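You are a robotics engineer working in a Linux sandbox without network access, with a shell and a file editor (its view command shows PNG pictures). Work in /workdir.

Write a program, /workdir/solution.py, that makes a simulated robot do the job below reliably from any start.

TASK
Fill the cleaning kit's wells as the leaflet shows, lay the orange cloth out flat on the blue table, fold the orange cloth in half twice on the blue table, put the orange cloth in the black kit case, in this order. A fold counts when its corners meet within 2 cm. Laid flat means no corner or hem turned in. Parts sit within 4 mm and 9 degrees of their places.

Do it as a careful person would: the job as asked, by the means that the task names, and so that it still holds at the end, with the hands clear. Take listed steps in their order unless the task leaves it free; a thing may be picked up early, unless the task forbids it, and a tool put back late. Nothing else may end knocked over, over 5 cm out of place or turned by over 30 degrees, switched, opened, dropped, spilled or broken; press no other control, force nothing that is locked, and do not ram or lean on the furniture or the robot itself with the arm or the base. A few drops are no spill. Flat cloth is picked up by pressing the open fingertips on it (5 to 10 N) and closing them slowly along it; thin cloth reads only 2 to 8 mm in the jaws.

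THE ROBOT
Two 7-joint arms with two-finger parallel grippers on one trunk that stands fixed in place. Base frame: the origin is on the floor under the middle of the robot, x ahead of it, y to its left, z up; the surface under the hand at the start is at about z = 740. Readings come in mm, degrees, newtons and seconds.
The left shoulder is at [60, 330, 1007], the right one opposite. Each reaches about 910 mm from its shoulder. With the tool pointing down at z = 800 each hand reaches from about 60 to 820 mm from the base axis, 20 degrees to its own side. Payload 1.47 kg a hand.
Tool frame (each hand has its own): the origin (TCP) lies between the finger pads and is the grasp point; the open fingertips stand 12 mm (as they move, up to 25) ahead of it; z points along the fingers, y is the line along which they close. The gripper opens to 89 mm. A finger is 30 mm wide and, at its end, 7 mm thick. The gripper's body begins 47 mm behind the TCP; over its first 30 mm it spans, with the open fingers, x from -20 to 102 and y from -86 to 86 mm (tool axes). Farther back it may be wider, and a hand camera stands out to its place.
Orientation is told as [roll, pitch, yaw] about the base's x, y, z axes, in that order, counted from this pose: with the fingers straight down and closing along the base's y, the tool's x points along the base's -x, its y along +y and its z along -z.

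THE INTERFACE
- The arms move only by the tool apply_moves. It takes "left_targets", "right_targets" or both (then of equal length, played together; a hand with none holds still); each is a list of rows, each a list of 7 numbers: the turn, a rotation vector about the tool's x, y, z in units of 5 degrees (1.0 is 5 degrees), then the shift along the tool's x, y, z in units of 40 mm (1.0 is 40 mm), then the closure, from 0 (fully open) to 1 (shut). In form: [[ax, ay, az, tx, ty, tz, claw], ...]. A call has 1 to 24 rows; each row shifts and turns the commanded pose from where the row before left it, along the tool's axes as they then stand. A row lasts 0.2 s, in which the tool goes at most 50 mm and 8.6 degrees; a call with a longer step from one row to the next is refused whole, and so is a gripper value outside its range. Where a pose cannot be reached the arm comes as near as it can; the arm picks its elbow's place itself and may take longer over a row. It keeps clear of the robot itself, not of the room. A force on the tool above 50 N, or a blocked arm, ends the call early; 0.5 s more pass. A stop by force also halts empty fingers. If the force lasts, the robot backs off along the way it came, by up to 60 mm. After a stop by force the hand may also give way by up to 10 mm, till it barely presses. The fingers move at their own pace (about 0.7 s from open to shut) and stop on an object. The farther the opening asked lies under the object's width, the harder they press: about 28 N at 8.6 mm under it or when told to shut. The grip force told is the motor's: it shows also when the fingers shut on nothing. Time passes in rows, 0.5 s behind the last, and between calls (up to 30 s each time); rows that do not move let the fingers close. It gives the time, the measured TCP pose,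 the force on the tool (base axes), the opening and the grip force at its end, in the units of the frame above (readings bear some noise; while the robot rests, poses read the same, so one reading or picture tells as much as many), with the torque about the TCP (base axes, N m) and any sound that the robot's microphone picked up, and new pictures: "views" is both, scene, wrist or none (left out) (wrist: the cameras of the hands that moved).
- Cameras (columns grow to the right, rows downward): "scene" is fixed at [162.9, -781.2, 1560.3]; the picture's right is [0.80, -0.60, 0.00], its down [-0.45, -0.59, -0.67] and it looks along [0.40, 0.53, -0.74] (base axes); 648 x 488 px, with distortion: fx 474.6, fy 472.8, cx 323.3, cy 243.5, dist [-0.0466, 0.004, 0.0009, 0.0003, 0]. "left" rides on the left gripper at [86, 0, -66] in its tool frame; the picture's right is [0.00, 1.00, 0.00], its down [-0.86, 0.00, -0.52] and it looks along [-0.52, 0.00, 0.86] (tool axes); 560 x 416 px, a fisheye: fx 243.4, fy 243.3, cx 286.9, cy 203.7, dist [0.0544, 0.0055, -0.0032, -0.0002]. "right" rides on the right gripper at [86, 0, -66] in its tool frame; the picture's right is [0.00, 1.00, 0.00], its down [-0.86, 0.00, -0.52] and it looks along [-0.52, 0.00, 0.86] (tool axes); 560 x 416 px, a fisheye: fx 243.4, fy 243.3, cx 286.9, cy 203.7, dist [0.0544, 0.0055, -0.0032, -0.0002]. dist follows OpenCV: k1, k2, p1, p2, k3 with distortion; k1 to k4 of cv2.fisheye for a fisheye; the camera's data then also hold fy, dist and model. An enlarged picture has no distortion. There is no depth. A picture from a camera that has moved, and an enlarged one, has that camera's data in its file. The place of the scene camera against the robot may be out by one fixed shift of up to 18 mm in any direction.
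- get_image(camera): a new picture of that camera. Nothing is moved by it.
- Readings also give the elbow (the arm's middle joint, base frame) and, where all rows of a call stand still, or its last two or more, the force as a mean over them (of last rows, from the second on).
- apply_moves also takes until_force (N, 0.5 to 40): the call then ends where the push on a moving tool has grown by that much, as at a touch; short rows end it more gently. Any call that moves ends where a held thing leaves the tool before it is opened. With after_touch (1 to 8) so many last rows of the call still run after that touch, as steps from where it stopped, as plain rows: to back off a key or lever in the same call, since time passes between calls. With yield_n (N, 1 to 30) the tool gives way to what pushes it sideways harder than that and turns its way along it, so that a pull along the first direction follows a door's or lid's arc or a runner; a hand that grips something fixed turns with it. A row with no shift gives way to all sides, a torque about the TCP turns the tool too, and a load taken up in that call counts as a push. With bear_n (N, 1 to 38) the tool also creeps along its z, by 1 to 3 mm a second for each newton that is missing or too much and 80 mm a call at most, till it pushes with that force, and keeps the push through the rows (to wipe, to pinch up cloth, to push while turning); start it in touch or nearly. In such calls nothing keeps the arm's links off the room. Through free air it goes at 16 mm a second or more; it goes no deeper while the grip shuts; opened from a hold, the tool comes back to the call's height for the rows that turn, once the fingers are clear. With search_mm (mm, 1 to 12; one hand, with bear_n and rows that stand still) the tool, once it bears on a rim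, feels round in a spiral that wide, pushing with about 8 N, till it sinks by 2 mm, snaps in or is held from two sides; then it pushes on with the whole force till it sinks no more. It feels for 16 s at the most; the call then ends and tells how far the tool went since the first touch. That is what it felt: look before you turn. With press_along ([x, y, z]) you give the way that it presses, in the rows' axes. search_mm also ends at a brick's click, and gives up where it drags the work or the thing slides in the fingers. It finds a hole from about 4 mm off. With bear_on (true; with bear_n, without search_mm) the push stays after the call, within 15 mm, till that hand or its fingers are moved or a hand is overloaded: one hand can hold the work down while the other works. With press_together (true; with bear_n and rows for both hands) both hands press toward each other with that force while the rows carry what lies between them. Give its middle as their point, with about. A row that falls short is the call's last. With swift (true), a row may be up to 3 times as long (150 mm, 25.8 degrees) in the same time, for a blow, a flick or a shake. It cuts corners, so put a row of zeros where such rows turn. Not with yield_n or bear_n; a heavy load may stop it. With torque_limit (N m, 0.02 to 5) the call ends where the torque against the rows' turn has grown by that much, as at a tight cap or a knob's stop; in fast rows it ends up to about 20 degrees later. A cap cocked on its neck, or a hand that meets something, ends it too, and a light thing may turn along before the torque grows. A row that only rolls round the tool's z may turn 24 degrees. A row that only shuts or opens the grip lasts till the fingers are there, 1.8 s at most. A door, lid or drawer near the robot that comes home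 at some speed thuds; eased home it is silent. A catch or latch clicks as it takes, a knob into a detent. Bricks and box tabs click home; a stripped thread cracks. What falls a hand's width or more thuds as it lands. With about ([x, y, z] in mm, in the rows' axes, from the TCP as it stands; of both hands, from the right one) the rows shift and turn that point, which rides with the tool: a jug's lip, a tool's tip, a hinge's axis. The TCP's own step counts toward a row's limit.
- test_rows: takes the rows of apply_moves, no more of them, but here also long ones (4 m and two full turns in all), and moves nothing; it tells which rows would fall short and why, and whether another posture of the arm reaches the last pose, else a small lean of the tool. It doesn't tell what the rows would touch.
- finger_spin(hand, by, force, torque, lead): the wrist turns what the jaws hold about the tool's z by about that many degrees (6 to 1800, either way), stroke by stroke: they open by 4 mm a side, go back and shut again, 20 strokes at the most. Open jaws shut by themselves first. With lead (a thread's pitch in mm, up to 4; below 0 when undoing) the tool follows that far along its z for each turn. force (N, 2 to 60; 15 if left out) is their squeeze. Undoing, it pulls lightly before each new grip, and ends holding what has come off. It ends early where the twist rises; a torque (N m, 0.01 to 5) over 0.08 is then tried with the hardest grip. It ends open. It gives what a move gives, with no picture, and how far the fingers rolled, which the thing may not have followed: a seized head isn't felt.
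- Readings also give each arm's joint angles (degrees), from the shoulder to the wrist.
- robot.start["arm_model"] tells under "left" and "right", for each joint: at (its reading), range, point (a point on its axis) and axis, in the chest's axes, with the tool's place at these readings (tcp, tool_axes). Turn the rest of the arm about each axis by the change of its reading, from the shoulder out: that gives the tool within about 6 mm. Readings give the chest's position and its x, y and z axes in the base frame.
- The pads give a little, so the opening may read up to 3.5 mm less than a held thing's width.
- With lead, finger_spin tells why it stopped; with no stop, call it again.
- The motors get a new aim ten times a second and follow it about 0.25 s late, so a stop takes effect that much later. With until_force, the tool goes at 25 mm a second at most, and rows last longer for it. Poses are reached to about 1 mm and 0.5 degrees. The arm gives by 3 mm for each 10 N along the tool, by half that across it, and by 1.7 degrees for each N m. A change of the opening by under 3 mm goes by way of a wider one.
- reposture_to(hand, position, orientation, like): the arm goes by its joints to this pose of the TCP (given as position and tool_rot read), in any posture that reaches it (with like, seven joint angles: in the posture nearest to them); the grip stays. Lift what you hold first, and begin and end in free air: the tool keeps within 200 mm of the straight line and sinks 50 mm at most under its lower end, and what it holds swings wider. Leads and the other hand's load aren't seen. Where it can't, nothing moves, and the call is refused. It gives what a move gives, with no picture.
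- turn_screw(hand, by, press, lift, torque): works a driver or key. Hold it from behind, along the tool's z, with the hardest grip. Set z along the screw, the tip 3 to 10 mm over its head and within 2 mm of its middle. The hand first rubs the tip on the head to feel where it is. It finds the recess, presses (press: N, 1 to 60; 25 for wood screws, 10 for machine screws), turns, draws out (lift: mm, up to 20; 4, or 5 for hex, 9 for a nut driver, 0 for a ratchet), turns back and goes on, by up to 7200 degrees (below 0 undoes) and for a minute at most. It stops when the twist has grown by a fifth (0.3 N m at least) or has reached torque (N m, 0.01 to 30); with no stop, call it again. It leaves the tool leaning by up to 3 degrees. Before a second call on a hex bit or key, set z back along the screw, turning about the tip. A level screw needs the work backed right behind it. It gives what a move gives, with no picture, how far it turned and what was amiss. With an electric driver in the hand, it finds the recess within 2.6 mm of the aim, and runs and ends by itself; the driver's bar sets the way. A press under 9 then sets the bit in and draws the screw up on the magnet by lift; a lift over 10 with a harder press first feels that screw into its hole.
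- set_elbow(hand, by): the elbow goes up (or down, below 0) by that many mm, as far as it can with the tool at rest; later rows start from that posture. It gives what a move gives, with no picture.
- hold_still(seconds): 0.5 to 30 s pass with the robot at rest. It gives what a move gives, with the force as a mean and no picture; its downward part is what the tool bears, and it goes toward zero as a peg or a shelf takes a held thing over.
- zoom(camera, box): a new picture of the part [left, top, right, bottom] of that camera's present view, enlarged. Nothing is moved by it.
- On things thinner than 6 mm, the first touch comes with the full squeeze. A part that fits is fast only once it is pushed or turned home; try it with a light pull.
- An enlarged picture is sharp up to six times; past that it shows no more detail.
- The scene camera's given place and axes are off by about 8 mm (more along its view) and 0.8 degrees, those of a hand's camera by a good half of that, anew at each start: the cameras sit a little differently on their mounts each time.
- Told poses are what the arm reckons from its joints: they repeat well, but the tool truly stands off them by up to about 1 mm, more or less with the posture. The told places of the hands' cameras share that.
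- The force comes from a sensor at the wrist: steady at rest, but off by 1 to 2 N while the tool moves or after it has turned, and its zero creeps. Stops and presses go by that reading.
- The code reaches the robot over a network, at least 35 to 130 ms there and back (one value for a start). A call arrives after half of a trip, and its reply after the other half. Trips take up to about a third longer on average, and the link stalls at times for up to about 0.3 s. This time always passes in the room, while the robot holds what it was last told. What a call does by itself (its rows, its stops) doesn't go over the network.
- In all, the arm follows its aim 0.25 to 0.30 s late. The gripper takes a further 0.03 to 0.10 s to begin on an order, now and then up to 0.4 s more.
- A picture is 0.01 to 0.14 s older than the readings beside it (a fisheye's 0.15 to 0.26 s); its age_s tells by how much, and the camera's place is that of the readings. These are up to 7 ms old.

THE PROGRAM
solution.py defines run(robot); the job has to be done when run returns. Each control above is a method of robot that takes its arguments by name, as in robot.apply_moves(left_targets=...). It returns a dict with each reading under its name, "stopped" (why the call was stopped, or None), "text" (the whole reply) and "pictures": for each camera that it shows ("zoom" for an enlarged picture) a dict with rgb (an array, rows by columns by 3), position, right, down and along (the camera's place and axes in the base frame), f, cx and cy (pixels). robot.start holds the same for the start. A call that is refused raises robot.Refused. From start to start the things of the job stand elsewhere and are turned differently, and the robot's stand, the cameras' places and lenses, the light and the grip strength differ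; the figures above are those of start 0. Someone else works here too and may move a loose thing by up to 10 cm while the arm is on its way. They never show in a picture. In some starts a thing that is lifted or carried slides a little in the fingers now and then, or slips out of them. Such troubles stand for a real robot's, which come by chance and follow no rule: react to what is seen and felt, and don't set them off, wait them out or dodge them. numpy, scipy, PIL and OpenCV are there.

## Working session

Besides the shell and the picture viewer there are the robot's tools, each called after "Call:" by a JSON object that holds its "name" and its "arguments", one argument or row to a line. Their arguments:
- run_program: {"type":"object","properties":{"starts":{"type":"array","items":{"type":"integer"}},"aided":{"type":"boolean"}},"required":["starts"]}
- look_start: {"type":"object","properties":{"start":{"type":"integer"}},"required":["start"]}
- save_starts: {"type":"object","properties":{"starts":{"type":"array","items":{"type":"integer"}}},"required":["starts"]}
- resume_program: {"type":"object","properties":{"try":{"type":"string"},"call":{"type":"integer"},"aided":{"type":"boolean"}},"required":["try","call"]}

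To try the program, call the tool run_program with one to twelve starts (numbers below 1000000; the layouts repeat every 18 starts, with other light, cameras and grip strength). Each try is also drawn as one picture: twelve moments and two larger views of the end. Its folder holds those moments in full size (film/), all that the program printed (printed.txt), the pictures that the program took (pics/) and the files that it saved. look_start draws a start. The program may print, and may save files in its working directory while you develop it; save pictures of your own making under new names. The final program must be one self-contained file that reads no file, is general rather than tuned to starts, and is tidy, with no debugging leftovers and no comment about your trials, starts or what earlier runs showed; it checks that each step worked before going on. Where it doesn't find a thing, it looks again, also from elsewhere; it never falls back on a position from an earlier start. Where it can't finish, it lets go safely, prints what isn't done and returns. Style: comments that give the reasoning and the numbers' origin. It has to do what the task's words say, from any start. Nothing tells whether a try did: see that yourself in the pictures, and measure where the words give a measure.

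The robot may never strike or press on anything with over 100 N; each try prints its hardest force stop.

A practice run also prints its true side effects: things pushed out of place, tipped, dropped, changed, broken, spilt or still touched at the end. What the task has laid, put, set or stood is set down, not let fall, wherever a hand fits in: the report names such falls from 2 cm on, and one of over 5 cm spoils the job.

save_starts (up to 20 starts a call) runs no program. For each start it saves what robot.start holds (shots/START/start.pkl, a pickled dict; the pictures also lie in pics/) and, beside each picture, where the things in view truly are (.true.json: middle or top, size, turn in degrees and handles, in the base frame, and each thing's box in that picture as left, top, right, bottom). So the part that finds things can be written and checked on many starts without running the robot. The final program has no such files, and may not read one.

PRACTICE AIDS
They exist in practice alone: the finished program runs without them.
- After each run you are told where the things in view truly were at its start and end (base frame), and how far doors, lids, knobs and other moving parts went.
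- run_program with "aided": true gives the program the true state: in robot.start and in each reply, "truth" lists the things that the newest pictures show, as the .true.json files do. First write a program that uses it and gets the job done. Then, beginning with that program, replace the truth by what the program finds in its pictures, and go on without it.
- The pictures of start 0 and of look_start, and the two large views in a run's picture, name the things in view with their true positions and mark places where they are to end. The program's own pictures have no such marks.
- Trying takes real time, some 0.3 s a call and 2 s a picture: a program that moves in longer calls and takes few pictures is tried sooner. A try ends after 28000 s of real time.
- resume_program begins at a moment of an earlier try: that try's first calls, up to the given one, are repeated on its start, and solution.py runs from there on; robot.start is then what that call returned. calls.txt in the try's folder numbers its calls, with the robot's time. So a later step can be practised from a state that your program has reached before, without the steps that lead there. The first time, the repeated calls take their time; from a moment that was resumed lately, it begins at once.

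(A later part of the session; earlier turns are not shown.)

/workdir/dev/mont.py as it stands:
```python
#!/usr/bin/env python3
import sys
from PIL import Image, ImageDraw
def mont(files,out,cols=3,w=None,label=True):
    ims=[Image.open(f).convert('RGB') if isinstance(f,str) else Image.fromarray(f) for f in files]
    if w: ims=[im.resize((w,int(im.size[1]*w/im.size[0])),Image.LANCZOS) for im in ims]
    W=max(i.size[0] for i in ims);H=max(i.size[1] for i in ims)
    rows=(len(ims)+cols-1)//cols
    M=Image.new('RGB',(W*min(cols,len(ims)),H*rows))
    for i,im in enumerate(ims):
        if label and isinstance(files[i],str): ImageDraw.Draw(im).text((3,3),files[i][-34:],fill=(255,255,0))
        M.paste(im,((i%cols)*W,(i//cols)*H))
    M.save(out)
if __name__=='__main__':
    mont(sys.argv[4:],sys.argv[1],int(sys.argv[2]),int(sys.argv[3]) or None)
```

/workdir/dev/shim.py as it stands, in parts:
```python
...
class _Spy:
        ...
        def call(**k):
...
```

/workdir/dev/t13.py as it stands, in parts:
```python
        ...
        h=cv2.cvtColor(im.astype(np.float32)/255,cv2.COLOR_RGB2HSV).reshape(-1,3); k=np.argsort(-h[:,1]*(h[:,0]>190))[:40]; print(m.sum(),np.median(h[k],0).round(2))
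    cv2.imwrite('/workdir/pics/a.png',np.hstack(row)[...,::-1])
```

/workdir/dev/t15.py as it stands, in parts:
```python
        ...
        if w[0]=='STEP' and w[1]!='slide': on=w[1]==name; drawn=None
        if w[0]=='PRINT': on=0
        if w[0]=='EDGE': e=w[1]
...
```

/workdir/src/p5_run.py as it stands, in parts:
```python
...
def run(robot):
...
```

Call:
{"name": "run_program", "arguments": {
  "starts": [180,181,183,184,187,188,189,191,192,194,196,197],
  "aided": true
}}

```text
start 180: the program ran to its end; ended at 1496 s after 703 calls; force stops 0; side effects: none; picture: runs/048_start180/film.png
truly, at the start (base frame, mm): solvent bottle middle [653.0, -310.0, 784.0], turned 165.0 degrees; swab tube middle [674.0, -152.0, 781.0], turned 86.0 degrees; reel cleaner middle [671.0, -207.0, 776.0], turned -148.0 degrees; orange cloth middle [622.0, 219.0, 757.0], its own corners [[572.0, 295.0, 746.0], [615.0, 216.0, 741.0], [558.0, 186.0, 757.0], [682.0, 321.0, 741.0]], 26% lying open; blue table top [680.0, 50.0, 740.0], turned -90.0 degrees; black kit case top [490.0, -204.0, 744.0], turned -90.0 degrees
truly, at the end (base frame, mm): solvent bottle middle [553.0, -344.0, 787.0], turned -167.0 degrees; swab tube middle [491.0, -343.0, 785.0], turned 136.0 degrees; reel cleaner middle [430.0, -343.0, 780.0], turned -89.0 degrees; orange cloth middle [727.0, 218.0, 754.0], its own corners [[652.0, 298.0, 741.0], [657.0, 211.0, 748.0], [635.0, 170.0, 741.0], [708.0, 257.0, 745.0]], 25% lying open; blue table top [680.0, 50.0, 740.0], turned -90.0 degrees; black kit case top [490.0, -204.0, 744.0], turned -90.0 degrees; black kit case middle [490.0, -240.0, 755.0], turned -90.0 degrees

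start 181: the program ran to its end; ended at 1545 s after 656 calls; force stops 0; side effects: none; picture: runs/048_start181/film.png
truly, at the start (base frame, mm): solvent bottle middle [537.0, -41.0, 784.0], turned 46.0 degrees; swab tube middle [670.0, -228.0, 781.0], turned -96.0 degrees; reel cleaner middle [629.0, -166.0, 776.0], turned -54.0 degrees; orange cloth middle [458.0, 291.0, 760.0], its own corners [[374.0, 351.0, 745.0], [448.0, 292.0, 741.0], [411.0, 231.0, 757.0], [523.0, 401.0, 741.0]], 26% lying open; blue table top [630.0, 50.0, 740.0], turned -90.0 degrees; black kit case top [440.0, -204.0, 744.0], turned -90.0 degrees
truly, at the end (base frame, mm): solvent bottle middle [503.0, -342.0, 787.0], turned 55.0 degrees; swab tube middle [441.0, -341.0, 785.0], turned -10.0 degrees; reel cleaner middle [380.0, -342.0, 780.0], turned -91.0 degrees; orange cloth middle [470.0, 267.0, 742.0], its own corners [[331.0, 420.0, 746.0], [325.0, 132.0, 753.0], [613.0, 114.0, 741.0], [608.0, 381.0, 741.0]], 99% lying open; blue table top [630.0, 50.0, 740.0], turned -90.0 degrees; black kit case top [440.0, -204.0, 744.0], turned -90.0 degrees; black kit case middle [440.0, -240.0, 755.0], turned -90.0 degrees

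start 183: the program ran to its end; ended at 1461 s after 647 calls; force stops 0; side effects: none; picture: runs/048_start183/film.png
truly, at the start (base frame, mm): solvent bottle middle [631.0, -355.0, 784.0], turned 75.0 degrees; swab tube middle [706.0, -317.0, 781.0], turned -6.0 degrees; reel cleaner middle [725.0, -165.0, 776.0], turned 62.0 degrees; orange cloth middle [508.0, 220.0, 761.0], its own corners [[413.0, 243.0, 752.0], [482.0, 205.0, 743.0], [539.0, 124.0, 784.0], [545.0, 347.0, 741.0]], 28% lying open; blue table top [680.0, 0.0, 740.0], turned -90.0 degrees; black kit case top [490.0, -254.0, 744.0], turned -90.0 degrees
truly, at the end (base frame, mm): solvent bottle middle [552.0, -392.0, 787.0], turned 76.0 degrees; swab tube middle [492.0, -393.0, 785.0], turned 54.0 degrees; reel cleaner middle [430.0, -391.0, 780.0], turned -91.0 degrees; orange cloth middle [484.0, -246.0, 753.0], its own corners [[416.0, -184.0, 755.0], [423.0, -167.0, 745.0], [423.0, -182.0, 747.0], [417.0, -182.0, 749.0]], 25% lying open; blue table top [680.0, 0.0, 740.0], turned -90.0 degrees; black kit case top [490.0, -254.0, 744.0], turned -90.0 degrees; black kit case middle [490.0, -290.0, 755.0], turned -90.0 degrees

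start 184: the program ran to its end; ended at 1273 s after 561 calls; force stops 0; side effects: none; picture: runs/048_start184/film.png
truly, at the start (base frame, mm): solvent bottle middle [627.0, 14.0, 784.0], turned 64.0 degrees; swab tube middle [694.0, -134.0, 781.0], turned -88.0 degrees; reel cleaner middle [501.0, -49.0, 776.0], turned -50.0 degrees; orange cloth middle [490.0, 271.0, 760.0], its own corners [[418.0, 324.0, 754.0], [483.0, 266.0, 741.0], [466.0, 242.0, 796.0], [532.0, 374.0, 741.0]], 28% lying open; blue table top [630.0, 50.0, 740.0], turned -90.0 degrees; black kit case top [440.0, -204.0, 744.0], turned -90.0 degrees; black kit case middle [440.0, -240.0, 755.0], turned -90.0 degrees
truly, at the end (base frame, mm): solvent bottle middle [503.0, -342.0, 787.0], turned 64.0 degrees; swab tube middle [443.0, -342.0, 785.0], turned -13.0 degrees; reel cleaner middle [380.0, -342.0, 780.0], turned -89.0 degrees; orange cloth middle [434.0, -196.0, 754.0], its own corners [[356.0, -139.0, 745.0], [360.0, -135.0, 747.0], [360.0, -137.0, 746.0], [367.0, -136.0, 745.0]], 24% lying open; blue table top [630.0, 50.0, 740.0], turned -90.0 degrees; black kit case top [440.0, -204.0, 744.0], turned -90.0 degrees; black kit case middle [440.0, -240.0, 755.0], turned -90.0 degrees

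start 187: the program ran to its end; ended at 1688 s after 721 calls; force stops 0; side effects: none; picture: runs/048_start187/film.png
truly, at the start (base frame, mm): solvent bottle middle [596.0, -453.0, 784.0], turned -128.0 degrees; swab tube middle [600.0, -164.0, 781.0], turned -80.0 degrees; reel cleaner middle [660.0, -323.0, 776.0], turned -153.0 degrees; orange cloth middle [560.0, 223.0, 760.0], its own corners [[465.0, 248.0, 745.0], [535.0, 204.0, 743.0], [538.0, 180.0, 763.0], [597.0, 333.0, 741.0]], 28% lying open; blue table top [630.0, 0.0, 740.0], turned -90.0 degrees; black kit case top [440.0, -254.0, 744.0], turned -90.0 degrees; black kit case middle [440.0, -290.0, 755.0], turned -90.0 degrees
truly, at the end (base frame, mm): solvent bottle middle [503.0, -393.0, 787.0], turned -158.0 degrees; swab tube middle [442.0, -392.0, 785.0], turned -80.0 degrees; reel cleaner middle [381.0, -393.0, 780.0], turned 90.0 degrees; orange cloth middle [588.0, 263.0, 751.0], its own corners [[460.0, 247.0, 741.0], [464.0, 265.0, 756.0], [678.0, 228.0, 747.0], [663.0, 232.0, 748.0]], 30% lying open; blue table top [630.0, 0.0, 740.0], turned -90.0 degrees; black kit case top [440.0, -254.0, 744.0], turned -90.0 degrees; black kit case middle [440.0, -290.0, 755.0], turned -90.0 degrees

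start 188: the program ran to its end; ended at 1656 s after 722 calls; force stops 0; side effects: none; picture: runs/048_start188/film.png
truly, at the start (base frame, mm): solvent bottle middle [619.0, -145.0, 784.0], turned -22.0 degrees; swab tube middle [497.0, 12.0, 781.0], turned 122.0 degrees; reel cleaner middle [627.0, -321.0, 776.0], turned -85.0 degrees; orange cloth middle [477.0, 284.0, 760.0], its own corners [[394.0, 337.0, 751.0], [457.0, 282.0, 741.0], [451.0, 176.0, 742.0], [566.0, 378.0, 741.0]], 30% lying open; blue table top [580.0, 50.0, 740.0], turned -90.0 degrees; black kit case top [390.0, -204.0, 744.0], turned -90.0 degrees
truly, at the end (base frame, mm): solvent bottle middle [453.0, -343.0, 787.0], turned -81.0 degrees; swab tube middle [391.0, -343.0, 785.0], turned 122.0 degrees; reel cleaner middle [330.0, -342.0, 780.0], turned -90.0 degrees; orange cloth middle [401.0, 9.0, 754.0], its own corners [[463.0, 60.0, 753.0], [451.0, 49.0, 762.0], [457.0, 53.0, 757.0], [461.0, 50.0, 757.0]], 17% lying open; blue table top [580.0, 50.0, 740.0], turned -90.0 degrees; black kit case top [390.0, -204.0, 744.0], turned -90.0 degrees; black kit case middle [390.0, -240.0, 755.0], turned -90.0 degrees; leaflet middle [783.0, -254.0, 873.0], turned -94.0 degrees

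start 189: the program ran to its end; ended at 1604 s after 722 calls; force stops 0; side effects: none; picture: runs/048_start189/film.png
truly, at the start (base frame, mm): solvent bottle middle [555.0, -192.0, 784.0], turned -25.0 degrees; swab tube middle [607.0, -64.0, 781.0], turned 114.0 degrees; reel cleaner middle [578.0, 102.0, 776.0], turned 12.0 degrees; orange cloth middle [485.0, 337.0, 759.0], its own corners [[421.0, 406.0, 751.0], [480.0, 346.0, 741.0], [425.0, 300.0, 745.0], [563.0, 425.0, 741.0]], 27% lying open; blue table top [580.0, 150.0, 740.0], turned -90.0 degrees; black kit case top [390.0, -104.0, 744.0], turned -90.0 degrees
truly, at the end (base frame, mm): solvent bottle middle [450.0, -242.0, 787.0], turned -70.0 degrees; swab tube middle [390.0, -243.0, 785.0], turned 38.0 degrees; reel cleaner middle [329.0, -242.0, 780.0], turned -90.0 degrees; orange cloth middle [280.0, 179.0, 744.0], its own corners [[212.0, 109.0, 742.0], [213.0, 103.0, 740.0], [210.0, 107.0, 735.0], [211.0, 112.0, 744.0]], 26% lying open; blue table top [580.0, 150.0, 740.0], turned -90.0 degrees; black kit case top [389.0, -104.0, 744.0], turned -90.0 degrees; black kit case middle [389.0, -140.0, 755.0], turned -90.0 degrees

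start 191: the program ran to its end; ended at 1680 s after 721 calls; force stops 0; side effects: none; picture: runs/048_start191/film.png
truly, at the start (base frame, mm): solvent bottle middle [543.0, 54.0, 784.0], turned -87.0 degrees; swab tube middle [616.0, 94.0, 781.0], turned -34.0 degrees; reel cleaner middle [638.0, -83.0, 776.0], turned -155.0 degrees; orange cloth middle [465.0, 390.0, 759.0], its own corners [[398.0, 460.0, 741.0], [461.0, 399.0, 741.0], [403.0, 354.0, 751.0], [546.0, 485.0, 741.0]], 26% lying open; blue table top [580.0, 150.0, 740.0], turned -90.0 degrees; black kit case top [407.0, -246.0, 744.0], turned 1.0 degrees; black kit case middle [444.0, -245.0, 755.0], turned 1.0 degrees; leaflet middle [799.0, -99.0, 873.0], turned -88.0 degrees
truly, at the end (base frame, mm): solvent bottle middle [545.0, -181.0, 787.0], turned -87.0 degrees; swab tube middle [546.0, -241.0, 785.0], turned -64.0 degrees; reel cleaner middle [548.0, -303.0, 780.0], turned -179.0 degrees; orange cloth middle [481.0, 233.0, 745.0], its own corners [[522.0, 102.0, 742.0], [542.0, 100.0, 745.0], [536.0, 382.0, 741.0], [540.0, 357.0, 755.0]], 47% lying open; blue table top [580.0, 150.0, 740.0], turned -90.0 degrees; black kit case top [408.0, -246.0, 744.0], turned 1.0 degrees; black kit case middle [444.0, -245.0, 755.0], turned 1.0 degrees

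start 192: the program ran to its end; ended at 1708 s after 721 calls; force stops 1, the hardest at 50 N; side effects: none; picture: runs/048_start192/film.png
truly, at the start (base frame, mm): solvent bottle middle [794.0, -396.0, 784.0], turned -179.0 degrees; swab tube middle [676.0, -80.0, 781.0], turned 154.0 degrees; reel cleaner middle [739.0, -269.0, 776.0], turned -77.0 degrees; orange cloth middle [608.0, 244.0, 763.0], its own corners [[561.0, 323.0, 760.0], [554.0, 251.0, 743.0], [529.0, 212.0, 741.0], [677.0, 309.0, 741.0]], 21% lying open; blue table top [730.0, 50.0, 740.0], turned -90.0 degrees; black kit case top [540.0, -204.0, 744.0], turned -90.0 degrees
truly, at the end (base frame, mm): solvent bottle middle [603.0, -342.0, 787.0], turned -149.0 degrees; swab tube middle [542.0, -342.0, 785.0], turned 154.0 degrees; reel cleaner middle [481.0, -343.0, 780.0], turned -90.0 degrees; orange cloth middle [510.0, 250.0, 743.0], its own corners [[654.0, 176.0, 743.0], [661.0, 183.0, 741.0], [369.0, 174.0, 743.0], [363.0, 178.0, 744.0]], 51% lying open; blue table top [730.0, 50.0, 740.0], turned -90.0 degrees; black kit case top [540.0, -204.0, 744.0], turned -90.0 degrees

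start 194: the program ran to its end; ended at 1631 s after 721 calls; force stops 0; side effects: kit cloth is still touched; picture: runs/048_start194/film.png
truly, at the start (base frame, mm): solvent bottle middle [670.0, -225.0, 784.0], turned 81.0 degrees; swab tube middle [745.0, -282.0, 781.0], turned 89.0 degrees; reel cleaner middle [709.0, -60.0, 776.0], turned 85.0 degrees; orange cloth middle [613.0, 298.0, 757.0], its own corners [[538.0, 363.0, 743.0], [600.0, 293.0, 741.0], [645.0, 152.0, 741.0], [683.0, 409.0, 741.0]], 36% lying open; blue table top [680.0, 50.0, 740.0], turned -90.0 degrees; black kit case top [490.0, -204.0, 744.0], turned -90.0 degrees; black kit case middle [490.0, -240.0, 755.0], turned -90.0 degrees
truly, at the end (base frame, mm): solvent bottle middle [553.0, -342.0, 787.0], turned 79.0 degrees; swab tube middle [492.0, -343.0, 785.0], turned 179.0 degrees; reel cleaner middle [430.0, -342.0, 780.0], turned -91.0 degrees; orange cloth middle [461.0, 216.0, 743.0], its own corners [[609.0, 352.0, 750.0], [315.0, 350.0, 751.0], [311.0, 124.0, 740.0], [605.0, 159.0, 743.0]], 81% lying open; blue table top [680.0, 50.0, 740.0], turned -90.0 degrees; black kit case top [490.0, -204.0, 744.0], turned -90.0 degrees; black kit case middle [490.0, -240.0, 755.0], turned -90.0 degrees

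start 196: the program ran to its end; ended at 1710 s after 721 calls; force stops 0; side effects: none; picture: runs/048_start196/film.png
truly, at the start (base frame, mm): solvent bottle middle [683.0, -159.0, 784.0], turned 16.0 degrees; swab tube middle [627.0, -227.0, 781.0], turned 78.0 degrees; reel cleaner middle [620.0, -50.0, 776.0], turned 174.0 degrees; orange cloth middle [487.0, 211.0, 762.0], its own corners [[408.0, 274.0, 751.0], [480.0, 207.0, 741.0], [445.0, 175.0, 771.0], [528.0, 314.0, 741.0]], 27% lying open; blue table top [630.0, 0.0, 740.0], turned -90.0 degrees; black kit case top [440.0, -254.0, 744.0], turned -90.0 degrees; black kit case middle [440.0, -290.0, 755.0], turned -90.0 degrees
truly, at the end (base frame, mm): solvent bottle middle [502.0, -393.0, 787.0], turned 91.0 degrees; swab tube middle [443.0, -393.0, 785.0], turned 79.0 degrees; reel cleaner middle [381.0, -392.0, 780.0], turned 90.0 degrees; orange cloth middle [413.0, 252.0, 742.0], its own corners [[559.0, 402.0, 741.0], [562.0, 109.0, 741.0], [269.0, 110.0, 750.0], [269.0, 386.0, 756.0]], 98% lying open; blue table top [630.0, 0.0, 740.0], turned -90.0 degrees; black kit case top [440.0, -254.0, 744.0], turned -90.0 degrees; black kit case middle [440.0, -290.0, 755.0], turned -90.0 degrees

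start 197: the program ran to its end; ended at 1122 s after 508 calls; force stops 0; side effects: none; picture: runs/048_start197/film.png
truly, at the start (base frame, mm): solvent bottle middle [636.0, -43.0, 784.0], turned 52.0 degrees; swab tube middle [583.0, -204.0, 781.0], turned 61.0 degrees; reel cleaner middle [641.0, -145.0, 776.0], turned -114.0 degrees; orange cloth middle [522.0, 184.0, 758.0], its own corners [[458.0, 257.0, 741.0], [483.0, 198.0, 741.0], [522.0, 52.0, 741.0], [607.0, 278.0, 741.0]], 34% lying open; blue table top [630.0, 0.0, 740.0], turned -90.0 degrees; black kit case top [440.0, -254.0, 744.0], turned -90.0 degrees; black kit case middle [440.0, -290.0, 755.0], turned -90.0 degrees; leaflet middle [791.0, -152.0, 873.0], turned -94.0 degrees
truly, at the end (base frame, mm): solvent bottle middle [503.0, -392.0, 787.0], turned 127.0 degrees; swab tube middle [442.0, -393.0, 785.0], turned 16.0 degrees; reel cleaner middle [380.0, -393.0, 780.0], turned 90.0 degrees; orange cloth middle [433.0, -252.0, 753.0], its own corners [[363.0, -184.0, 745.0], [365.0, -186.0, 750.0], [370.0, -180.0, 748.0], [363.0, -185.0, 747.0]], 25% lying open; blue table top [630.0, 0.0, 740.0], turned -90.0 degrees; black kit case top [440.0, -254.0, 744.0], turned -90.0 degrees; black kit case middle [440.0, -290.0, 755.0], turned -90.0 degrees
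```

```bash
cd /workdir; cat > dev/S2 <<'E'
#!/bin/bash
# shorter batch summary
/workdir/dev/S $1 | sed -E 's/ [0-3](-[0-3])?\([-0-9,]*\)//g; s/ s[0-9]+,[0-9,]+//g; s/ z[0-9,]+//g; s/: 0\./ ./g; s/draw_back/back/g; s/slide/turn/g; s/ \|//g; s/folding the cloth: //g; s/the cloth does not lie folded in the tray/BADTRAY/g; s/the corners do not meet/BADFOLD/g; s/ hand\): /)/g; s/: MAX / /g; s/<retake> <the hem is not in the fingers>/<nohem>/g'
E
chmod +x dev/S2; dev/S2 048; dev/Q '048/*' | sed -E 's/, /,/g; s/yaw [0-9]+ //'
```

```text
048/180 1496s <swab tube: r15 (right)SLIP> <reel cleaner: r5 (right)SLIP> one@136 .53 hem@152 .84 hem@177: 1.02 l1,1,2,0 once@202: again@236 7 stow@275 8 <FORCED> stow@275 8 fetch@320 .16 one@341 .22 <miss> one@358 .23 <miss> one@375 .23 <miss> one@392 .23 <miss> one@408 .23 <miss> one@425 .23 <miss> one@442 .23 <miss> one@459 .23 <miss> one@475 .23 <miss> one@492 .23 <miss> one@508 .23 <miss> one@525 .23 <miss> one@541 .23 <miss> one@558 .23 <miss> one@574 .23 <miss> one@589 .23 <miss> one@604 .23 <miss> one@619 .24 <miss> one@634 .24 <miss> one@649 .24 <miss> one@664 .24 <miss> one@679 .24 <miss> <giving up: the cloth does not lie flat> <not done: laying the cloth flat; folding the cloth; putting the cloth in the case>
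048/181 1545s one@98 .73 hem@114: 1.00 l1,0,6,1 once@141: again@175 7 stow@216 7 <FORCED> stow@216 7 fetch@261 .21 one@281 .43 turn@297 .41 turn@310 .44 one@323 .28 one@339 .43 one@355 .36 one@372 .33 turn@389 .34 one@400 .33 one@417 .33 one@435 .33 one@452 .40 turn@470 .42 turn@483 .43 one@495 .59 one@511 .40 one@528 .27 one@544 .39 one@561 .29 one@577 .31 one@594 .50 hem@610 .78 <giving up: the cloth does not lie flat> <not done: laying the cloth flat; folding the cloth; putting the cloth in the case>
048/183 1461s one@97 .59 hem@113 .99 l2,2,3,0 once@139: again@171 10 stow@219 11 <FORCED> stow@219 11 fetch@265 .18 one@286 .15 one@304 .29 one@321 .33 one@337 .39 turn@354 .42 turn@366 .43 one@379 .43 one@395 .43 one@411 .42 turn@429 .43 one@442 .45 turn@458 .46 hem@470 .81 turn@495 .71 hem@509 .99 l3,7,4,2 once@534: again@569 20 stow@611 21 <all done>
048/184 1272s one@100 .51 turn@116 .51 hem@129 .86 hem@155 .98 l1,1,2,1 once@182: again@217 16 stow@257 19 <FORCED> stow@257 19 fetch@302 .18 one@322 .25 one@339 .29 one@356 .49 hem@372 .82 hem@397 .97 l14,4,5,-2 smooth@423 .97 l9,5,4,1 once@436: again@470 12 stow@524 11 <all done>
048/187 1688s one@105 .46 turn@121 .44 one@133 .32 one@149 .37 turn@166 .38 hem@178 .42 turn@203 .42 hem@215 .97 l2,6,8,0 smooth@239 .97 l1,7,6,0 once@251: again@297 10 stow@336 15 <FORCED> stow@336 15 fetch@380 .21 one@401 .41 turn@417 .41 hem@429 .89 l4,7,15,15 hem@454: 1.01 l1,3,4,0 once@478: again@510 11 <BADFOLD> again@510 11 one@553 .45 turn@570 .47 <r24 (left)SLIP> hem@582 .48 back@603 .48 hem@614 .49 <r24 (right)SLIP> hem@638 .50 back@659 .50 turn@670 .48 hem@683 .50 !!LIMIT
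048/188 1656s one@99 .68 hem@115: 1.01 l0,2,6,0 <park>straighten>reposture reposture_to it found no way there; nothing moved> once@142: again@175 13 <the right hand fell short of its goal> stow@215 25 one@260 .50 turn@276 .51 hem@290: 1.00 l-1,6,2,4 once@315: again@349 8 <the right hand fell short of its goal> stow@389 26 one@432 .42 one@448 .46 one@466 .36 one@483 .44 one@500 .41 one@517 .43 turn@535 .46 hem@549 .99 l10,5,12,8 smooth@576 .99 l6,5,7,1 once@601: again@636 10 <the right hand fell short of its goal> stow@676 19 !!LIMIT
048/189 1604s one@98 .50 hem@115 .82 turn@138 .78 hem@150: 1.00 l0,2,3,0 once@175: again@210 10 <BADFOLD> again@210 10 one@251 .48 turn@267 .48 <r24 (right)SLIP> hem@278 .49 back@299 .48 <r24 (right)SLIP> hem@310 .48 back@332 .48 hem@343 .49 hem@368 .50 one@394 .43 turn@410 .43 hem@421 .45 turn@444 .45 <nohem> hem@457 .44 back@483 .47 turn@494 .43 turn@506 .44 one@518 .44 turn@534 .47 <nohem> hem@547 .49 back@572 .49 hem@583 .93 l1,3,11,36 <park>straighten>reposture reposture_to it found no way there; nothing moved> hem@608: 1.01 l4,4,7,1 once@633: again@668 12 !!LIMIT
048/191 1680s one@98 .53 hem@114 .83 turn@140 .71 hem@152 .85 turn@178 .83 hem@191: 1.00 l1,4,4,0 once@217: again@252 12 <the right hand fell short of its goal> stow@293 20 one@330 .24 one@346 .25 one@363 .29 one@381 .43 <nohem> hem@397 .41 back@421 .48 hem@433 .71 back@456 .71 hem@468 .82 turn@495 .69 <nohem> hem@508 .79 back@534 .81 one@546 .43 one@562 .40 hem@578 .91 l7,28,4,5 smooth@603 .91 l7,18,4,7 turn@615 .78 hem@628: 1.00 l3,3,4,3 once@655: <BADFOLD> once@655: one@698 .45 !!LIMIT
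048/192 1708s one@99 .19 one@117 .49 <r16 (right)the force on the tool passed its limit at 50 N (the rea> hem@133 .72 turn@162 .67 hem@174 .99 l3,2,5,1 once@200: again@233 12 stow@273 16 <FORCED> stow@273 16 fetch@316 .15 one@337 .24 one@354 .36 turn@370 .40 hem@382 .56 turn@406 .54 hem@417 .97 l-1,5,4,1 once@441: <BADFOLD> once@441: one@482 .37 turn@498 .41 turn@510 .41 one@523 .31 turn@539 .32 hem@550 .55 turn@575 .55 <r24 (right)SLIP> hem@586 .55 back@615 .57 hem@626 .82 hem@651 .98 l0,1,2,2 once@675: !!LIMIT
048/194 1631s <solvent bottle: r2 (right)SLIP> <swab tube: it is no longer where it was seen> turn@122 .25 one@135 .37 turn@151 .38 hem@165 .80 <nohem> hem@189 .88 back@215 .81 hem@227: 1.00 l1,4,4,2 <the cloth could not be taken at the table's edge> once@253: back@275 .60 one@287 .51 hem@304 .87 hem@330: 1.00 l3,3,5,3 <r2 (right)SLIP> back@373: 1.00 l3,3,4,3 once@385: again@418 17 <BADFOLD> again@418 17 one@459 .04 one@475 .27 one@491 .29 one@508 .27 <miss> one@524 .28 <miss> one@540 .28 one@556 .24 one@572 .61 hem@590 .89 l48,22,4,17 turn@616 .15 one@630 .44 hem@647 .71 <nohem> hem@671 .69 back@704 .80 !!LIMIT
048/196 1710s one@98 .68 hem@114 .98 l28,0,5,0 smooth@140 .98 l16,1,5,-1 hem@152: 1.00 l0,4,2,2 once@177: again@209 30 <BADFOLD> again@209 30 one@250 .44 turn@266 .47 <r24 (left)SLIP> hem@277 .45 back@298 .47 turn@310 .47 hem@323 .61 turn@347 .60 hem@358: 1.00 l2,3,5,3 once@383: again@416 13 stow@458 15 <FORCED> stow@458 15 fetch@503 .15 one@524 .21 one@540 .27 one@557 .45 one@573 .36 one@590 .41 turn@606 .42 one@618 .80 turn@634 .73 hem@646 .92 l37,5,27,7 hem@670 .99 l0,15,8,5 smooth@695 .98 l0,10,7,4 !!LIMIT
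048/197 1122s one@97 .62 hem@113 .99 l1,2,5,2 once@137: again@169 10 stow@208 9 <FORCED> stow@208 9 fetch@265 .15 one@286 .20 one@302 .27 one@319 .46 turn@335 .46 hem@347 .95 l-1,4,5,41 hem@371: 1.00 l2,2,5,0 once@396: again@430 10 stow@472 9 <all done>
048/180 BOAC [[68,78],[-83,79],[-80,-73],[64,-66]] K [[-79,78],[-77,79],[-81,77],[-81,73]] diag 206 212 head 136 sides [143,151,152,144] lack [3,3,6,15] area 0.243 MAX 8
048/181 BOAC [[77,75],[-79,77],[-81,-63],[67,-78]] K [[-75,73],[-76,71],[-71,74],[-72,70]] diag 213 209 head 133 sides [153,156,140,149] lack [9,3,5,9] area 0.248 MAX 7
048/183 BOAC [[55,65],[-78,69],[-88,-76],[63,-78]] K [[-76,69],[-76,67],[-72,67],[-68,72]] diag 204 200 head 134 sides [143,133,145,151] lack [5,1,13,9] area 0.227 MAX 11
048/183 BOAC [[77,77],[-78,91],[-81,-63],[56,-67]] K [[-66,88],[-66,73],[-72,73],[-73,71]] diag 207 211 head 130 sides [145,156,154,137] lack [2,10,3,15] area 0.243 MAX 21
048/184 BOAC [[75,78],[-89,82],[-79,-70],[57,-69]] K [[-85,73],[-75,76],[-68,80],[-85,72]] diag 210 214 head 134 sides [148,164,153,137] lack [7,8,3,12] area 0.250 MAX 19
048/184 BOAC [[59,82],[-87,70],[-75,-61],[74,-65]] K [[-85,65],[-74,68],[-81,67],[-81,69]] diag 210 197 head 140 sides [148,147,131,150] lack [3,3,1,16] area 0.231 MAX 11
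048/187 BOAC [[74,58],[-76,74],[-79,-79],[69,-82]] K [[-66,74],[-59,75],[-68,74],[-72,68]] diag 213 206 head 133 sides [141,150,153,148] lack [1,6,4,9] area 0.244 MAX 15
048/192 BOAC [[73,79],[-86,81],[-75,-73],[66,-62]] K [[-74,78],[-69,79],[-78,77],[-80,71]] diag 209 212 head 137 sides [141,159,155,142] lack [5,8,4,17] area 0.246 MAX 16
048/196 BOAC [[76,76],[-83,75],[-72,-79],[63,-70]] K [[-68,78],[-73,71],[-77,76],[-77,71]] diag 206 214 head 135 sides [147,159,155,135] lack [9,4,3,10] area 0.247 MAX 15
048/197 BOAC [[69,73],[-83,76],[-81,-77],[72,-73]] K [[-75,68],[-73,72],[-77,73],[-81,68]] diag 215 212 head 136 sides [146,153,153,153] lack [1,4,9,8] area 0.255 MAX 9
048/197 BOAC [[73,72],[-80,77],[-84,-64],[68,-79]] K [[-77,71],[-77,70],[-70,75],[-75,69]] diag 215 208 head 134 sides [151,153,141,154] lack [6,4,3,10] area 0.250 MAX 9
```

```bash
cd /workdir
for s in 188 191; do grep -m1 -B3 "right hand fell short" runs/048_start$s/log.txt | cut -c1-400 | sed 's/|orange.*//'; done; grep -B3 -m1 "passed its limit" runs/048_start192/log.txt | cut -c1-500 | sed 's/|orange.*//'; sed -i "s/        if w\[0\]=='PRINT': on=0/        if w[0]=='PRINT': on=0/; s/or M>9:/or M>9 or abs(b.sides()[1::2]-148.5).max()>6 or b.lacks().max()>10:/" dev/t15.py; python3 dev/t15.py 048 | sed 's/  */ /g; s/, /,/g'
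```

```text
238 522.0 stow>stow>carry  r[325, 233, 993][0, -44, 90] g4.0 F[1, 0, 0] J[17, 41, 65, 81, 153, -37, -13, 1214]   
239 525.1 stow>stow>carry  r[414, 17, 1002][2, -38, 140] g4.0 F[0, 0, 0] J[12, 60, 58, 43, 171, -95, -90, 1127] ['right hand out of reach, approached as far as the arm can: row 12 (row 12: joint 6 at its end (1 is at the shoulder); short by 7.0 mm and 2.0 degrees)']  
240 526.2 stow>stow>carry  r[408, 10, 1003][2, -38, 142] g4.0 F[0, 0, 0] J[12, 58, 54, 47, 175, -95, -94, 1135] ['right hand out of reach, approached as far as the arm can: row 1 (row 1: joint 5, 6 at its end (1 is at the shoulder); short by 5.0 mm and 2.0 degrees)']  
PRINT putting the cloth in the case: the right hand fell short of its goal
315 691.4 stow>stow>carry  r[326, 239, 992][1, -44, 89] g4.4 F[0, 0, 1] J[19, 42, 63, 79, 153, -38, -14, 1211]   
316 694.5 stow>stow>carry  r[424, -1, 1005][2, -38, 139] g4.4 F[-1, -2, 0] J[7, 61, 65, 47, 166, -94, -88, 1131] ['right hand out of reach, approached as far as the arm can: row 12 (row 12: joint 6 at its end (1 is at the shoulder); short by 17.0 mm and 3.0 degrees)']  
317 695.3 stow>stow>carry  r[418, -8, 1005][2, -38, 141] g4.4 F[-1, -2, 0] J[9, 57, 54, 48, 175, -95, -95, 1140] ['right hand out of reach, approached as far as the arm can: row 1 (row 1: joint 5, 6 at its end (1 is at the shoulder); short by 4.0 mm and 2.0 degrees)']  
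PRINT putting the cloth in the case: the right hand fell short of its goal
145 302.8 lay_flat>lay_by_hem>take  l[363, 321, 760][45, 0, 180] g2.0 F[-2, -1, 0] J[-48, 13, 25, 149, 48, 51, -65, 1281] r[362, 175, 759][-45, 0, -180] g2.0 F[0, 0, 0] J[38, 35, 21, 115, 107, 15, -52, 1219]   
146 308.4 lay_flat>lay_by_hem>carry  l[522, 318, 1040][-36, -53, -71] g2.3 F[0, -5, 0] J[-33, 26, 17, 85, 38, 111, 75, 1247] r[520, 176, 1039][36, -53, 71] g2.0 F[0, 5, 0] J[24, 34, 11, 77, 59, 70, 101, 1220]   
147 313.8 lay_flat>lay_by_hem>carry  l[508, 319, 876][-43, -43, -52] g2.3 F[-1, -3, 0] J[-33, 28, 14, 107, 38, 86, 75, 1241] r[506, 176, 876][43, -44, 52] g2.0 F[0, 3, 0] J[26, 38, 12, 94, 70, 50, 96, 1206]   
148 317.7 lay_flat>lay_by_hem>carry  l[700, 318, 775][-46, -6, -5] g2.3 F[0, -1, 0] J[-16, 56, 4, 71, 44, 71, 138, 1125] r[692, 171, 769][62, -23, -6] g2.0 F[0, 0, 2] J[26, 68, 13, 62, 92, 29, 120, 1070] ['stops so far: 1, the hardest at 50 N', 'stopped in row 16 (right hand): the force on the tool passed its limit at 50 N (the readings are from after the stop)']  
048/183 long 1,0 excess -2,-2,-2,0 lack 4,3,4,1 true -6,-6 MAX 14 
048/184 long 1,0 excess 3,-1,2,-1 lack 2,3,3,2 true -3,-4 MAX 9 
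048/184 long -1,-2 excess -1,0,3,-5 lack 4,4,2,2 true -4,0 MAX 9 
048/191 long 13,11 excess -2,-1,1,0 lack 15,3,2,2 true 6,-10 MAX 26 
048/192 long -47,-45 excess 0,-47,2,-49 lack 1,5,3,-1 true -7,-2 MAX 9 
048/192 long 4,-1 excess 2,-4,3,-1 lack 5,5,6,0 true 2,-6 MAX 9 
048/194 long 5,-1 excess -1,0,2,0 lack 4,2,3,0 true 2,2 MAX 10 
048/196 long 1,7 excess 7,2,2,-3 lack 2,6,2,12 true 4,8 MAX 15 
048/180 long 1,0 excess 1,2,3,1 lack 2,3,3,1 true -2,1 MAX 7 
048/181 long -1,-1 excess 3,1,3,0 lack 3,2,4,2 true -4,1 MAX 7 
048/183 long 0,-1 excess 3,0,3,-1 lack 1,3,2,4 true -6,-4 MAX 10 
048/183 long 3,1 excess 3,-9,3,-7 lack 3,2,3,3 true 2,11 MAX 20 
048/184 long 3,-2 excess 5,-1,5,-4 lack 4,5,3,2 true -4,12 MAX 16 
048/184 long 0,0 excess -3,-1,1,-1 lack 2,3,3,4 true -4,6 MAX 12 
048/187 long 2,-1 excess 1,1,3,1 lack 9,4,2,3 true -3,6 MAX 10 
048/187 long 0,2 excess 2,-13,4,-13 lack 3,4,2,3 true 2,8 MAX 11 
048/188 long 1,1 excess 4,-1,2,4 lack 1,1,3,3 true -10,-4 MAX 13 
048/188 long 1,1 excess 1,-1,2,2 lack 1,2,4,3 true -4,0 MAX 8 
048/188 long 4,-1 excess 0,2,7,1 lack 1,5,4,4 true -3,2 MAX 10 
048/189 long 4,1 excess 4,-3,2,-11 lack 1,3,1,2 true 3,8 MAX 10 
048/189 long 0,0 excess -1,0,1,4 lack 2,2,3,4 true -6,2 MAX 12 
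048/191 long 1,0 excess -1,3,3,-1 lack 2,4,3,3 true -1,0 MAX 12 
048/192 long 3,-2 excess 6,-3,2,-2 lack 8,2,1,2 true -4,6 MAX 12 
048/194 long -24,-43 excess 10,22,-139,-101 lack 16,4,0,-1 true -6,-6 MAX 17 
048/196 long 3,-2 excess 12,0,0,-7 lack 12,2,4,3 true -10,16 MAX 30 
048/196 long 1,1 excess 1,0,2,1 lack 2,4,2,2 true -6,4 MAX 13 
048/197 long -2,0 excess 0,-2,3,0 lack 2,3,3,0 true -6,4 MAX 10 
048/197 long 2,-1 excess 2,0,2,1 lack 1,3,2,5 true -8,-3 MAX 10 
```

```bash
cd /workdir && cat > dev/V <<'E'
#!/usr/bin/env python3
# V cols width run/start:call[,call..] ... -> montage of the first shape picture at or after each call
import sys,glob,subprocess
fs=[]
for a in sys.argv[3:]:
    r,cs=a.split(':'); all_=sorted(glob.glob('runs/'+r.replace('/','_start')+'/my/*_shape.jpg')); n=lambda f:int(f.split('/')[-1][:3])
    for c in cs.split(','):
        if '-' in c: lo,hi=map(int,c.split('-')); fs+=[f for f in all_ if lo<=n(f)<=hi]
        else: fs.append([f for f in all_ if n(f)>=int(c)][0])
subprocess.run(['python3','dev/mont.py','pics/a.png',sys.argv[1],sys.argv[2]]+fs)
E
chmod +x dev/V; dev/V 4 380 048/192:470 048/194:445,470,625 048/187:535 048/189:235 048/183:595 048/196:235
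```

```text
(no output)
```

View /workdir/pics/a.png

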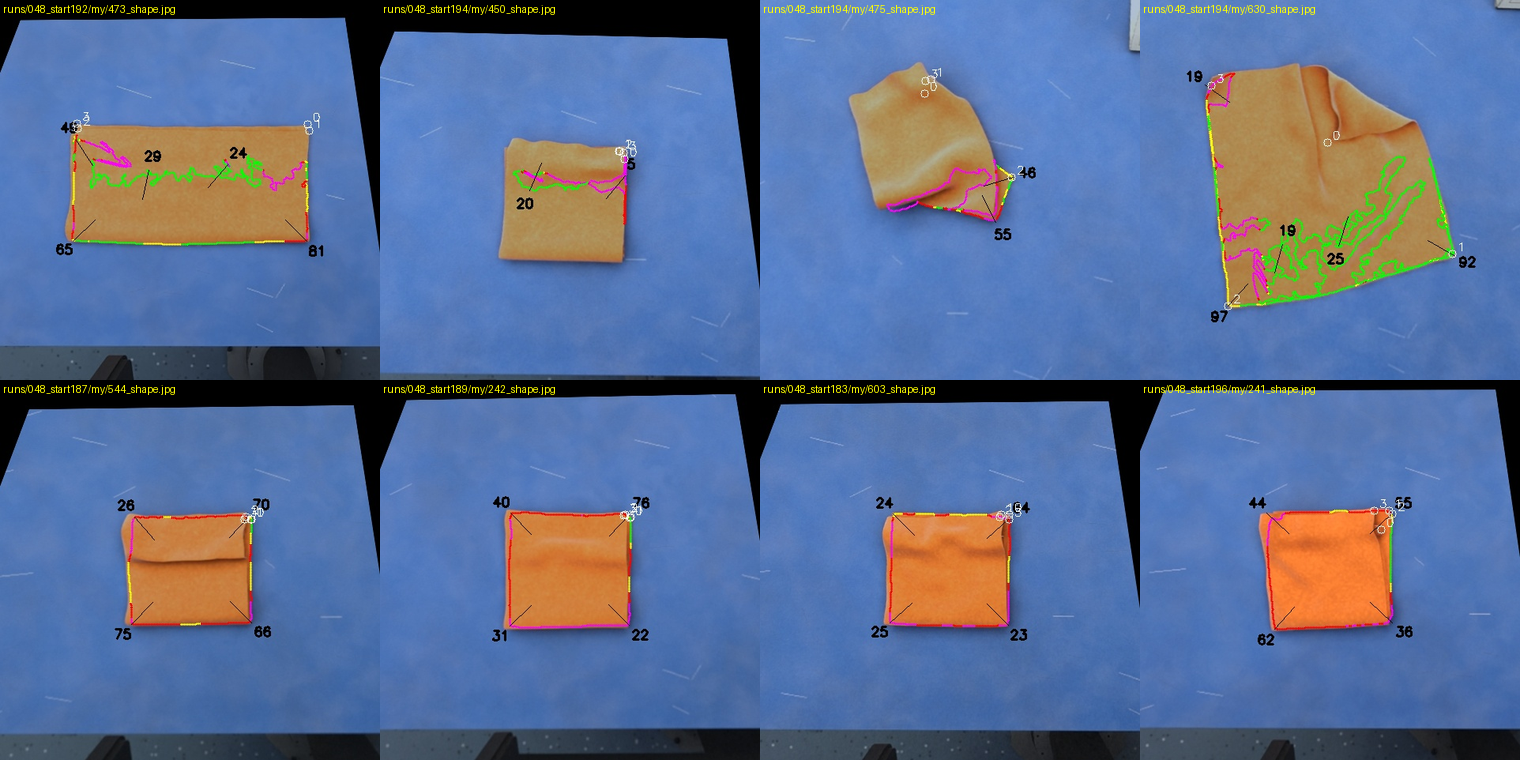

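```bash
cd /workdir && python3 - <<'E'
import cv2,glob,numpy as np
rows=[]
for r,c in (('187',544),('189',242),('183',603),('196',241)):
    d=f'runs/048_start{r}/my/'; n=lambda f:int(f.split('/')[-1][:3])
    sh=[f for f in sorted(glob.glob(d+'*_shape.jpg')) if n(f)<c][-1:]; sc=[f for f in sorted(glob.glob(d+'*_scene.jpg')) if n(f)<c][-1:]
    rows.append(np.vstack([cv2.resize(cv2.imread(f),(380,380)) for f in sh+sc]))
cv2.imwrite('pics/a.png',np.hstack(rows))
E
dev/F2 fold_again '048/*' | sed 's/|Flift[^|]*//; s/  */ /g; s/, /,/g'; for x in "187 523 535" "189 223 234"; do set -- $x; dev/T 048/$1 $2 $3 200; done; grep -m4 SURVEY runs/048_start194/log.txt
```

```text
048/180 -15,0 -15,1 |N 2,9 2,8 |Fclose -1,0 0,0 |Frest 1,0 0,0 |off -5,-1 0,3 [0.0,0.0]
048/181 -15,0 -14,2 |N 2,9 2,9 |Fclose 0,0 0,0 |Frest 0,0 0,0 |off -5,3 -4,-1 [0.0,0.0]
048/183 -15,-2 -16,1 |N 4,10 4,9 |Fclose -6,0 -6,0 |Frest 1,-1 1,0 |off -7,-3 -6,-6 [-5.0,-5.0]
048/183 -15,-6 -20,-1 |N -2,16 -3,11 |Fclose -2,-1 -3,0 |Frest -1,-3 2,-5 |off 0,10 3,12 [-2.0,-2.0]
048/184 -12,-1 -15,2 |N -1,14 -2,12 |Fclose -4,0 -4,0 |Frest -2,-4 -2,-5 |off -3,10 -4,14 [-3.0,-3.0]
048/184 -15,0 -15,2 |N 2,13 -1,10 |Fclose -10,0 -10,0 |Frest 2,-4 1,-1 |off -7,1 -2,11 [-8.0,-10.2]
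048/187 -10,0 -7,6 |N 0,13 -2,12 |Fclose -2,0 -2,0 |Frest -1,0 -1,0 |off -2,4 -4,8 [0.1,-2.0]
048/187 -14,-6 -16,-2 |N -3,14 -4,14 |Fclose -7,1 -6,1 |Frest 0,0 0,0 |off 3,6 0,9 [-6.0,-6.0]
048/188 -13,0 -10,2 |N 5,10 3,11 |Fclose -1,1 -1,0 |Frest 1,0 1,0 |off -9,-3 -11,-6 [-1.0,-1.0]
048/188 -12,2 -15,3 |N 6,10 5,8 |Fclose -12,-4 -12,-4 |Frest 0,0 0,0 |off -7,-1 -2,0 [-10.7,-12.3]
048/188 -14,1 -14,2 |N 5,8 6,7 |Fclose 0,0 0,0 |Frest 2,-3 1,-1 |off -5,-5 -1,8 [0.0,0.0]
048/189 -16,-2 -14,-2 |N 1,11 2,12 |Fclose -14,-1 -13,-1 |Frest 1,0 0,0 |off 2,9 4,6 [-13.0,-13.0]
048/189 -13,-3 -9,5 |N 5,10 4,10 |Fclose 0,0 0,0 |Frest 0,-1 0,-1 |off -6,4 -7,-1 [0.0,0.0]
048/191 -12,0 -14,1 |N 3,11 2,11 |Fclose -8,3 -8,3 |Frest 0,0 0,0 |off -6,-2 4,2 [-9.2,-7.6]
048/192 -15,-4 -14,-4 |N -2,12 -1,14 |Fclose -2,-1 -2,-1 |Frest -1,0 -1,0 |off -4,9 -5,4 [-0.3,-2.2]
048/194 -11,0 -9,11 |N 5,9 3,9 |Fclose 0,0 1,0 |Frest 4,-5 3,-5 |off -2,-5 -10,-7 [0.0,0.0]
048/196 -14,-2 -4,3 |N -2,11 -1,15 |Fclose -9,3 -10,3 |Frest 0,-4 0,-4 |off 4,23 -24,10 [-9.0,-9.0]
048/196 -14,3 -15,4 |N 5,10 2,4 |Fclose -9,-3 -9,-3 |Frest 0,0 1,0 |off -11,2 -2,7 [-9.0,-9.0]
048/197 -13,-1 -14,1 |N 2,9 1,7 |Fclose 0,1 -1,0 |Frest 0,-1 0,0 |off -9,3 -4,4 [0.0,0.0]
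048/197 -13,2 -9,3 |N 4,10 3,11 |Fclose 0,0 0,0 |Frest 0,-3 0,-4 |off -8,-1 -9,-5 [0.0,0.0]
523 reposture r[295,87,950][-45,0,180] g39.6 
524 travel l[255,395,820][45,0,180] g55.9 F[-6,2,-3] r[256,218,820][-45,0,180] g55.7 
526 take l[263,351,766][45,0,-180] g55.9 F[-6,2,-3] r[262,262,766][-45,0,180] g55.7 ([557,235,742,558,236,741,267,234,759,265,237,758],0.5)
527 take l[262,368,760][46,0,180] g2.9 F[-8,-6,-1] r[261,245,762][-46,0,-180] g3.1 F[0,7,1] ([551,236,742,552,237,741,261,243,763,259,246,761],0.48)
528 grip l[262,368,760][46,0,180] g2.9 F[-8,-6,-1] r[261,245,762][-46,0,-180] g3.1 F[1,7,1] 
529 take l[263,367,760][45,0,180] g2.4 F[-8,-1,-1] r[262,246,761][-45,0,-180] g3.1 F[0,2,3] ([551,236,742,551,237,741,262,244,761,260,247,760],0.48)
530 take l[263,366,760][45,0,180] g2.4 F[-8,1,-2] r[263,246,760][-45,0,-180] g3.1 F[0,1,4] ([551,236,742,551,237,741,263,244,761,260,247,760],0.48)
DRAWN [-6.0,-6.0]
532 carry l[475,368,846][-46,-42,-45] g2.4 F[-2,-2,0] r[476,251,845][45,-42,45] g2.9 F[3,5,1] ([551,236,742,551,237,741,477,250,847,477,252,844],0.26)
533 carry l[538,371,773][-45,-4,-4] g2.4 r[544,253,773][45,-4,4] g2.9 F[4,3,1] ([551,236,742,551,237,741,547,252,775,544,252,772],0.24)
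534 withdraw l[538,359,785][-45,-4,-4] g40.3 F[0,2,0] r[544,265,785][45,-4,4] g40.1 F[4,1,1] ([551,236,742,551,237,741,554,254,771,548,254,769],0.24)
535 withdraw l[538,399,866][-45,-4,-4] g40.1 F[0,2,1] r[544,224,865][45,-4,4] g40.1 F[4,1,1] ([551,236,742,551,237,741,554,243,750,551,245,748],0.24)
223 travel l[204,418,821][45,0,-180] g55.6 r[206,241,820][-45,0,180] g56.0 
225 take l[213,374,767][45,0,180] g56.0 r[212,286,766][-45,0,-180] g56.0 ([510,257,743,511,256,741,217,260,756,214,263,755],0.51)
226 take l[211,390,759][46,0,-180] g2.3 F[-2,-8,2] r[212,270,763][-46,0,-180] g2.9 F[0,8,0] ([497,255,743,498,255,741,217,267,766,214,269,764],0.5)
227 grip l[211,390,759][46,0,-180] g2.3 F[-2,-8,2] r[212,270,762][-46,0,-180] g2.9 F[0,8,0] ([497,255,743,498,255,741,217,267,766,214,269,764],0.49)
228 take l[211,389,758][46,0,-180] g2.3 F[-4,-2,1] r[212,271,760][-45,0,-180] g2.3 F[0,3,1] ([497,256,743,498,255,741,218,268,764,215,271,762],0.49)
229 take l[211,388,759][45,0,-180] g2.3 F[-5,0,1] r[213,272,760][-45,0,-180] g2.3 F[0,2,1] ([497,256,743,497,255,741,218,268,763,215,271,761],0.49)
230 take_at_edge>far_edge>zoom ([497,256,743,497,255,741,219,268,763,215,271,761],0.49)
DRAWN [-13.0,-13.0]
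231 carry l[427,388,847][-45,-42,-45] g2.3 F[0,-5,0] r[424,274,847][45,-42,45] g2.3 F[-1,5,0] ([497,256,743,498,255,741,423,268,848,423,270,845],0.27)
232 carry l[492,390,775][-44,-4,-4] g2.3 F[0,-2,0] r[490,274,774][45,-4,3] g2.3 F[-1,2,0] ([497,256,743,498,256,741,488,271,778,485,272,776],0.25)
233 withdraw l[493,378,787][-44,-4,-3] g40.0 r[490,284,787][45,-4,3] g40.0 ([497,256,743,498,255,741,496,273,776,490,274,773],0.25)
234 withdraw l[492,418,866][-44,-4,-3] g40.0 r[489,245,867][45,-4,3] g40.0 ([497,256,743,498,255,741,501,262,746,500,264,744],0.26)
SURVEY case [489.5, -240.9] 269.7 {'solv': [670, -226, 808], 'swab': [744, -282, 770], 'reel': [713, -59, 775]} [0, 0, 0]
SURVEY case [489.2, -240.8] 269.9 {'solv': [668, -225, 811], 'swab': [744, -282, 771], 'reel': [713, -58, 774]} [0, 0, 0]
SURVEY case [489.1, -240.8] 269.9 {'solv': [551, -342, 815], 'swab': [744, -282, 770], 'reel': [713, -58, 772]} [1, 0, 0]
SURVEY case [489.5, -241.0] 269.9 {'solv': [552, -342, 816], 'swab': [491, -340, 798], 'reel': [712, -59, 776]} [1, 1, 0]
```

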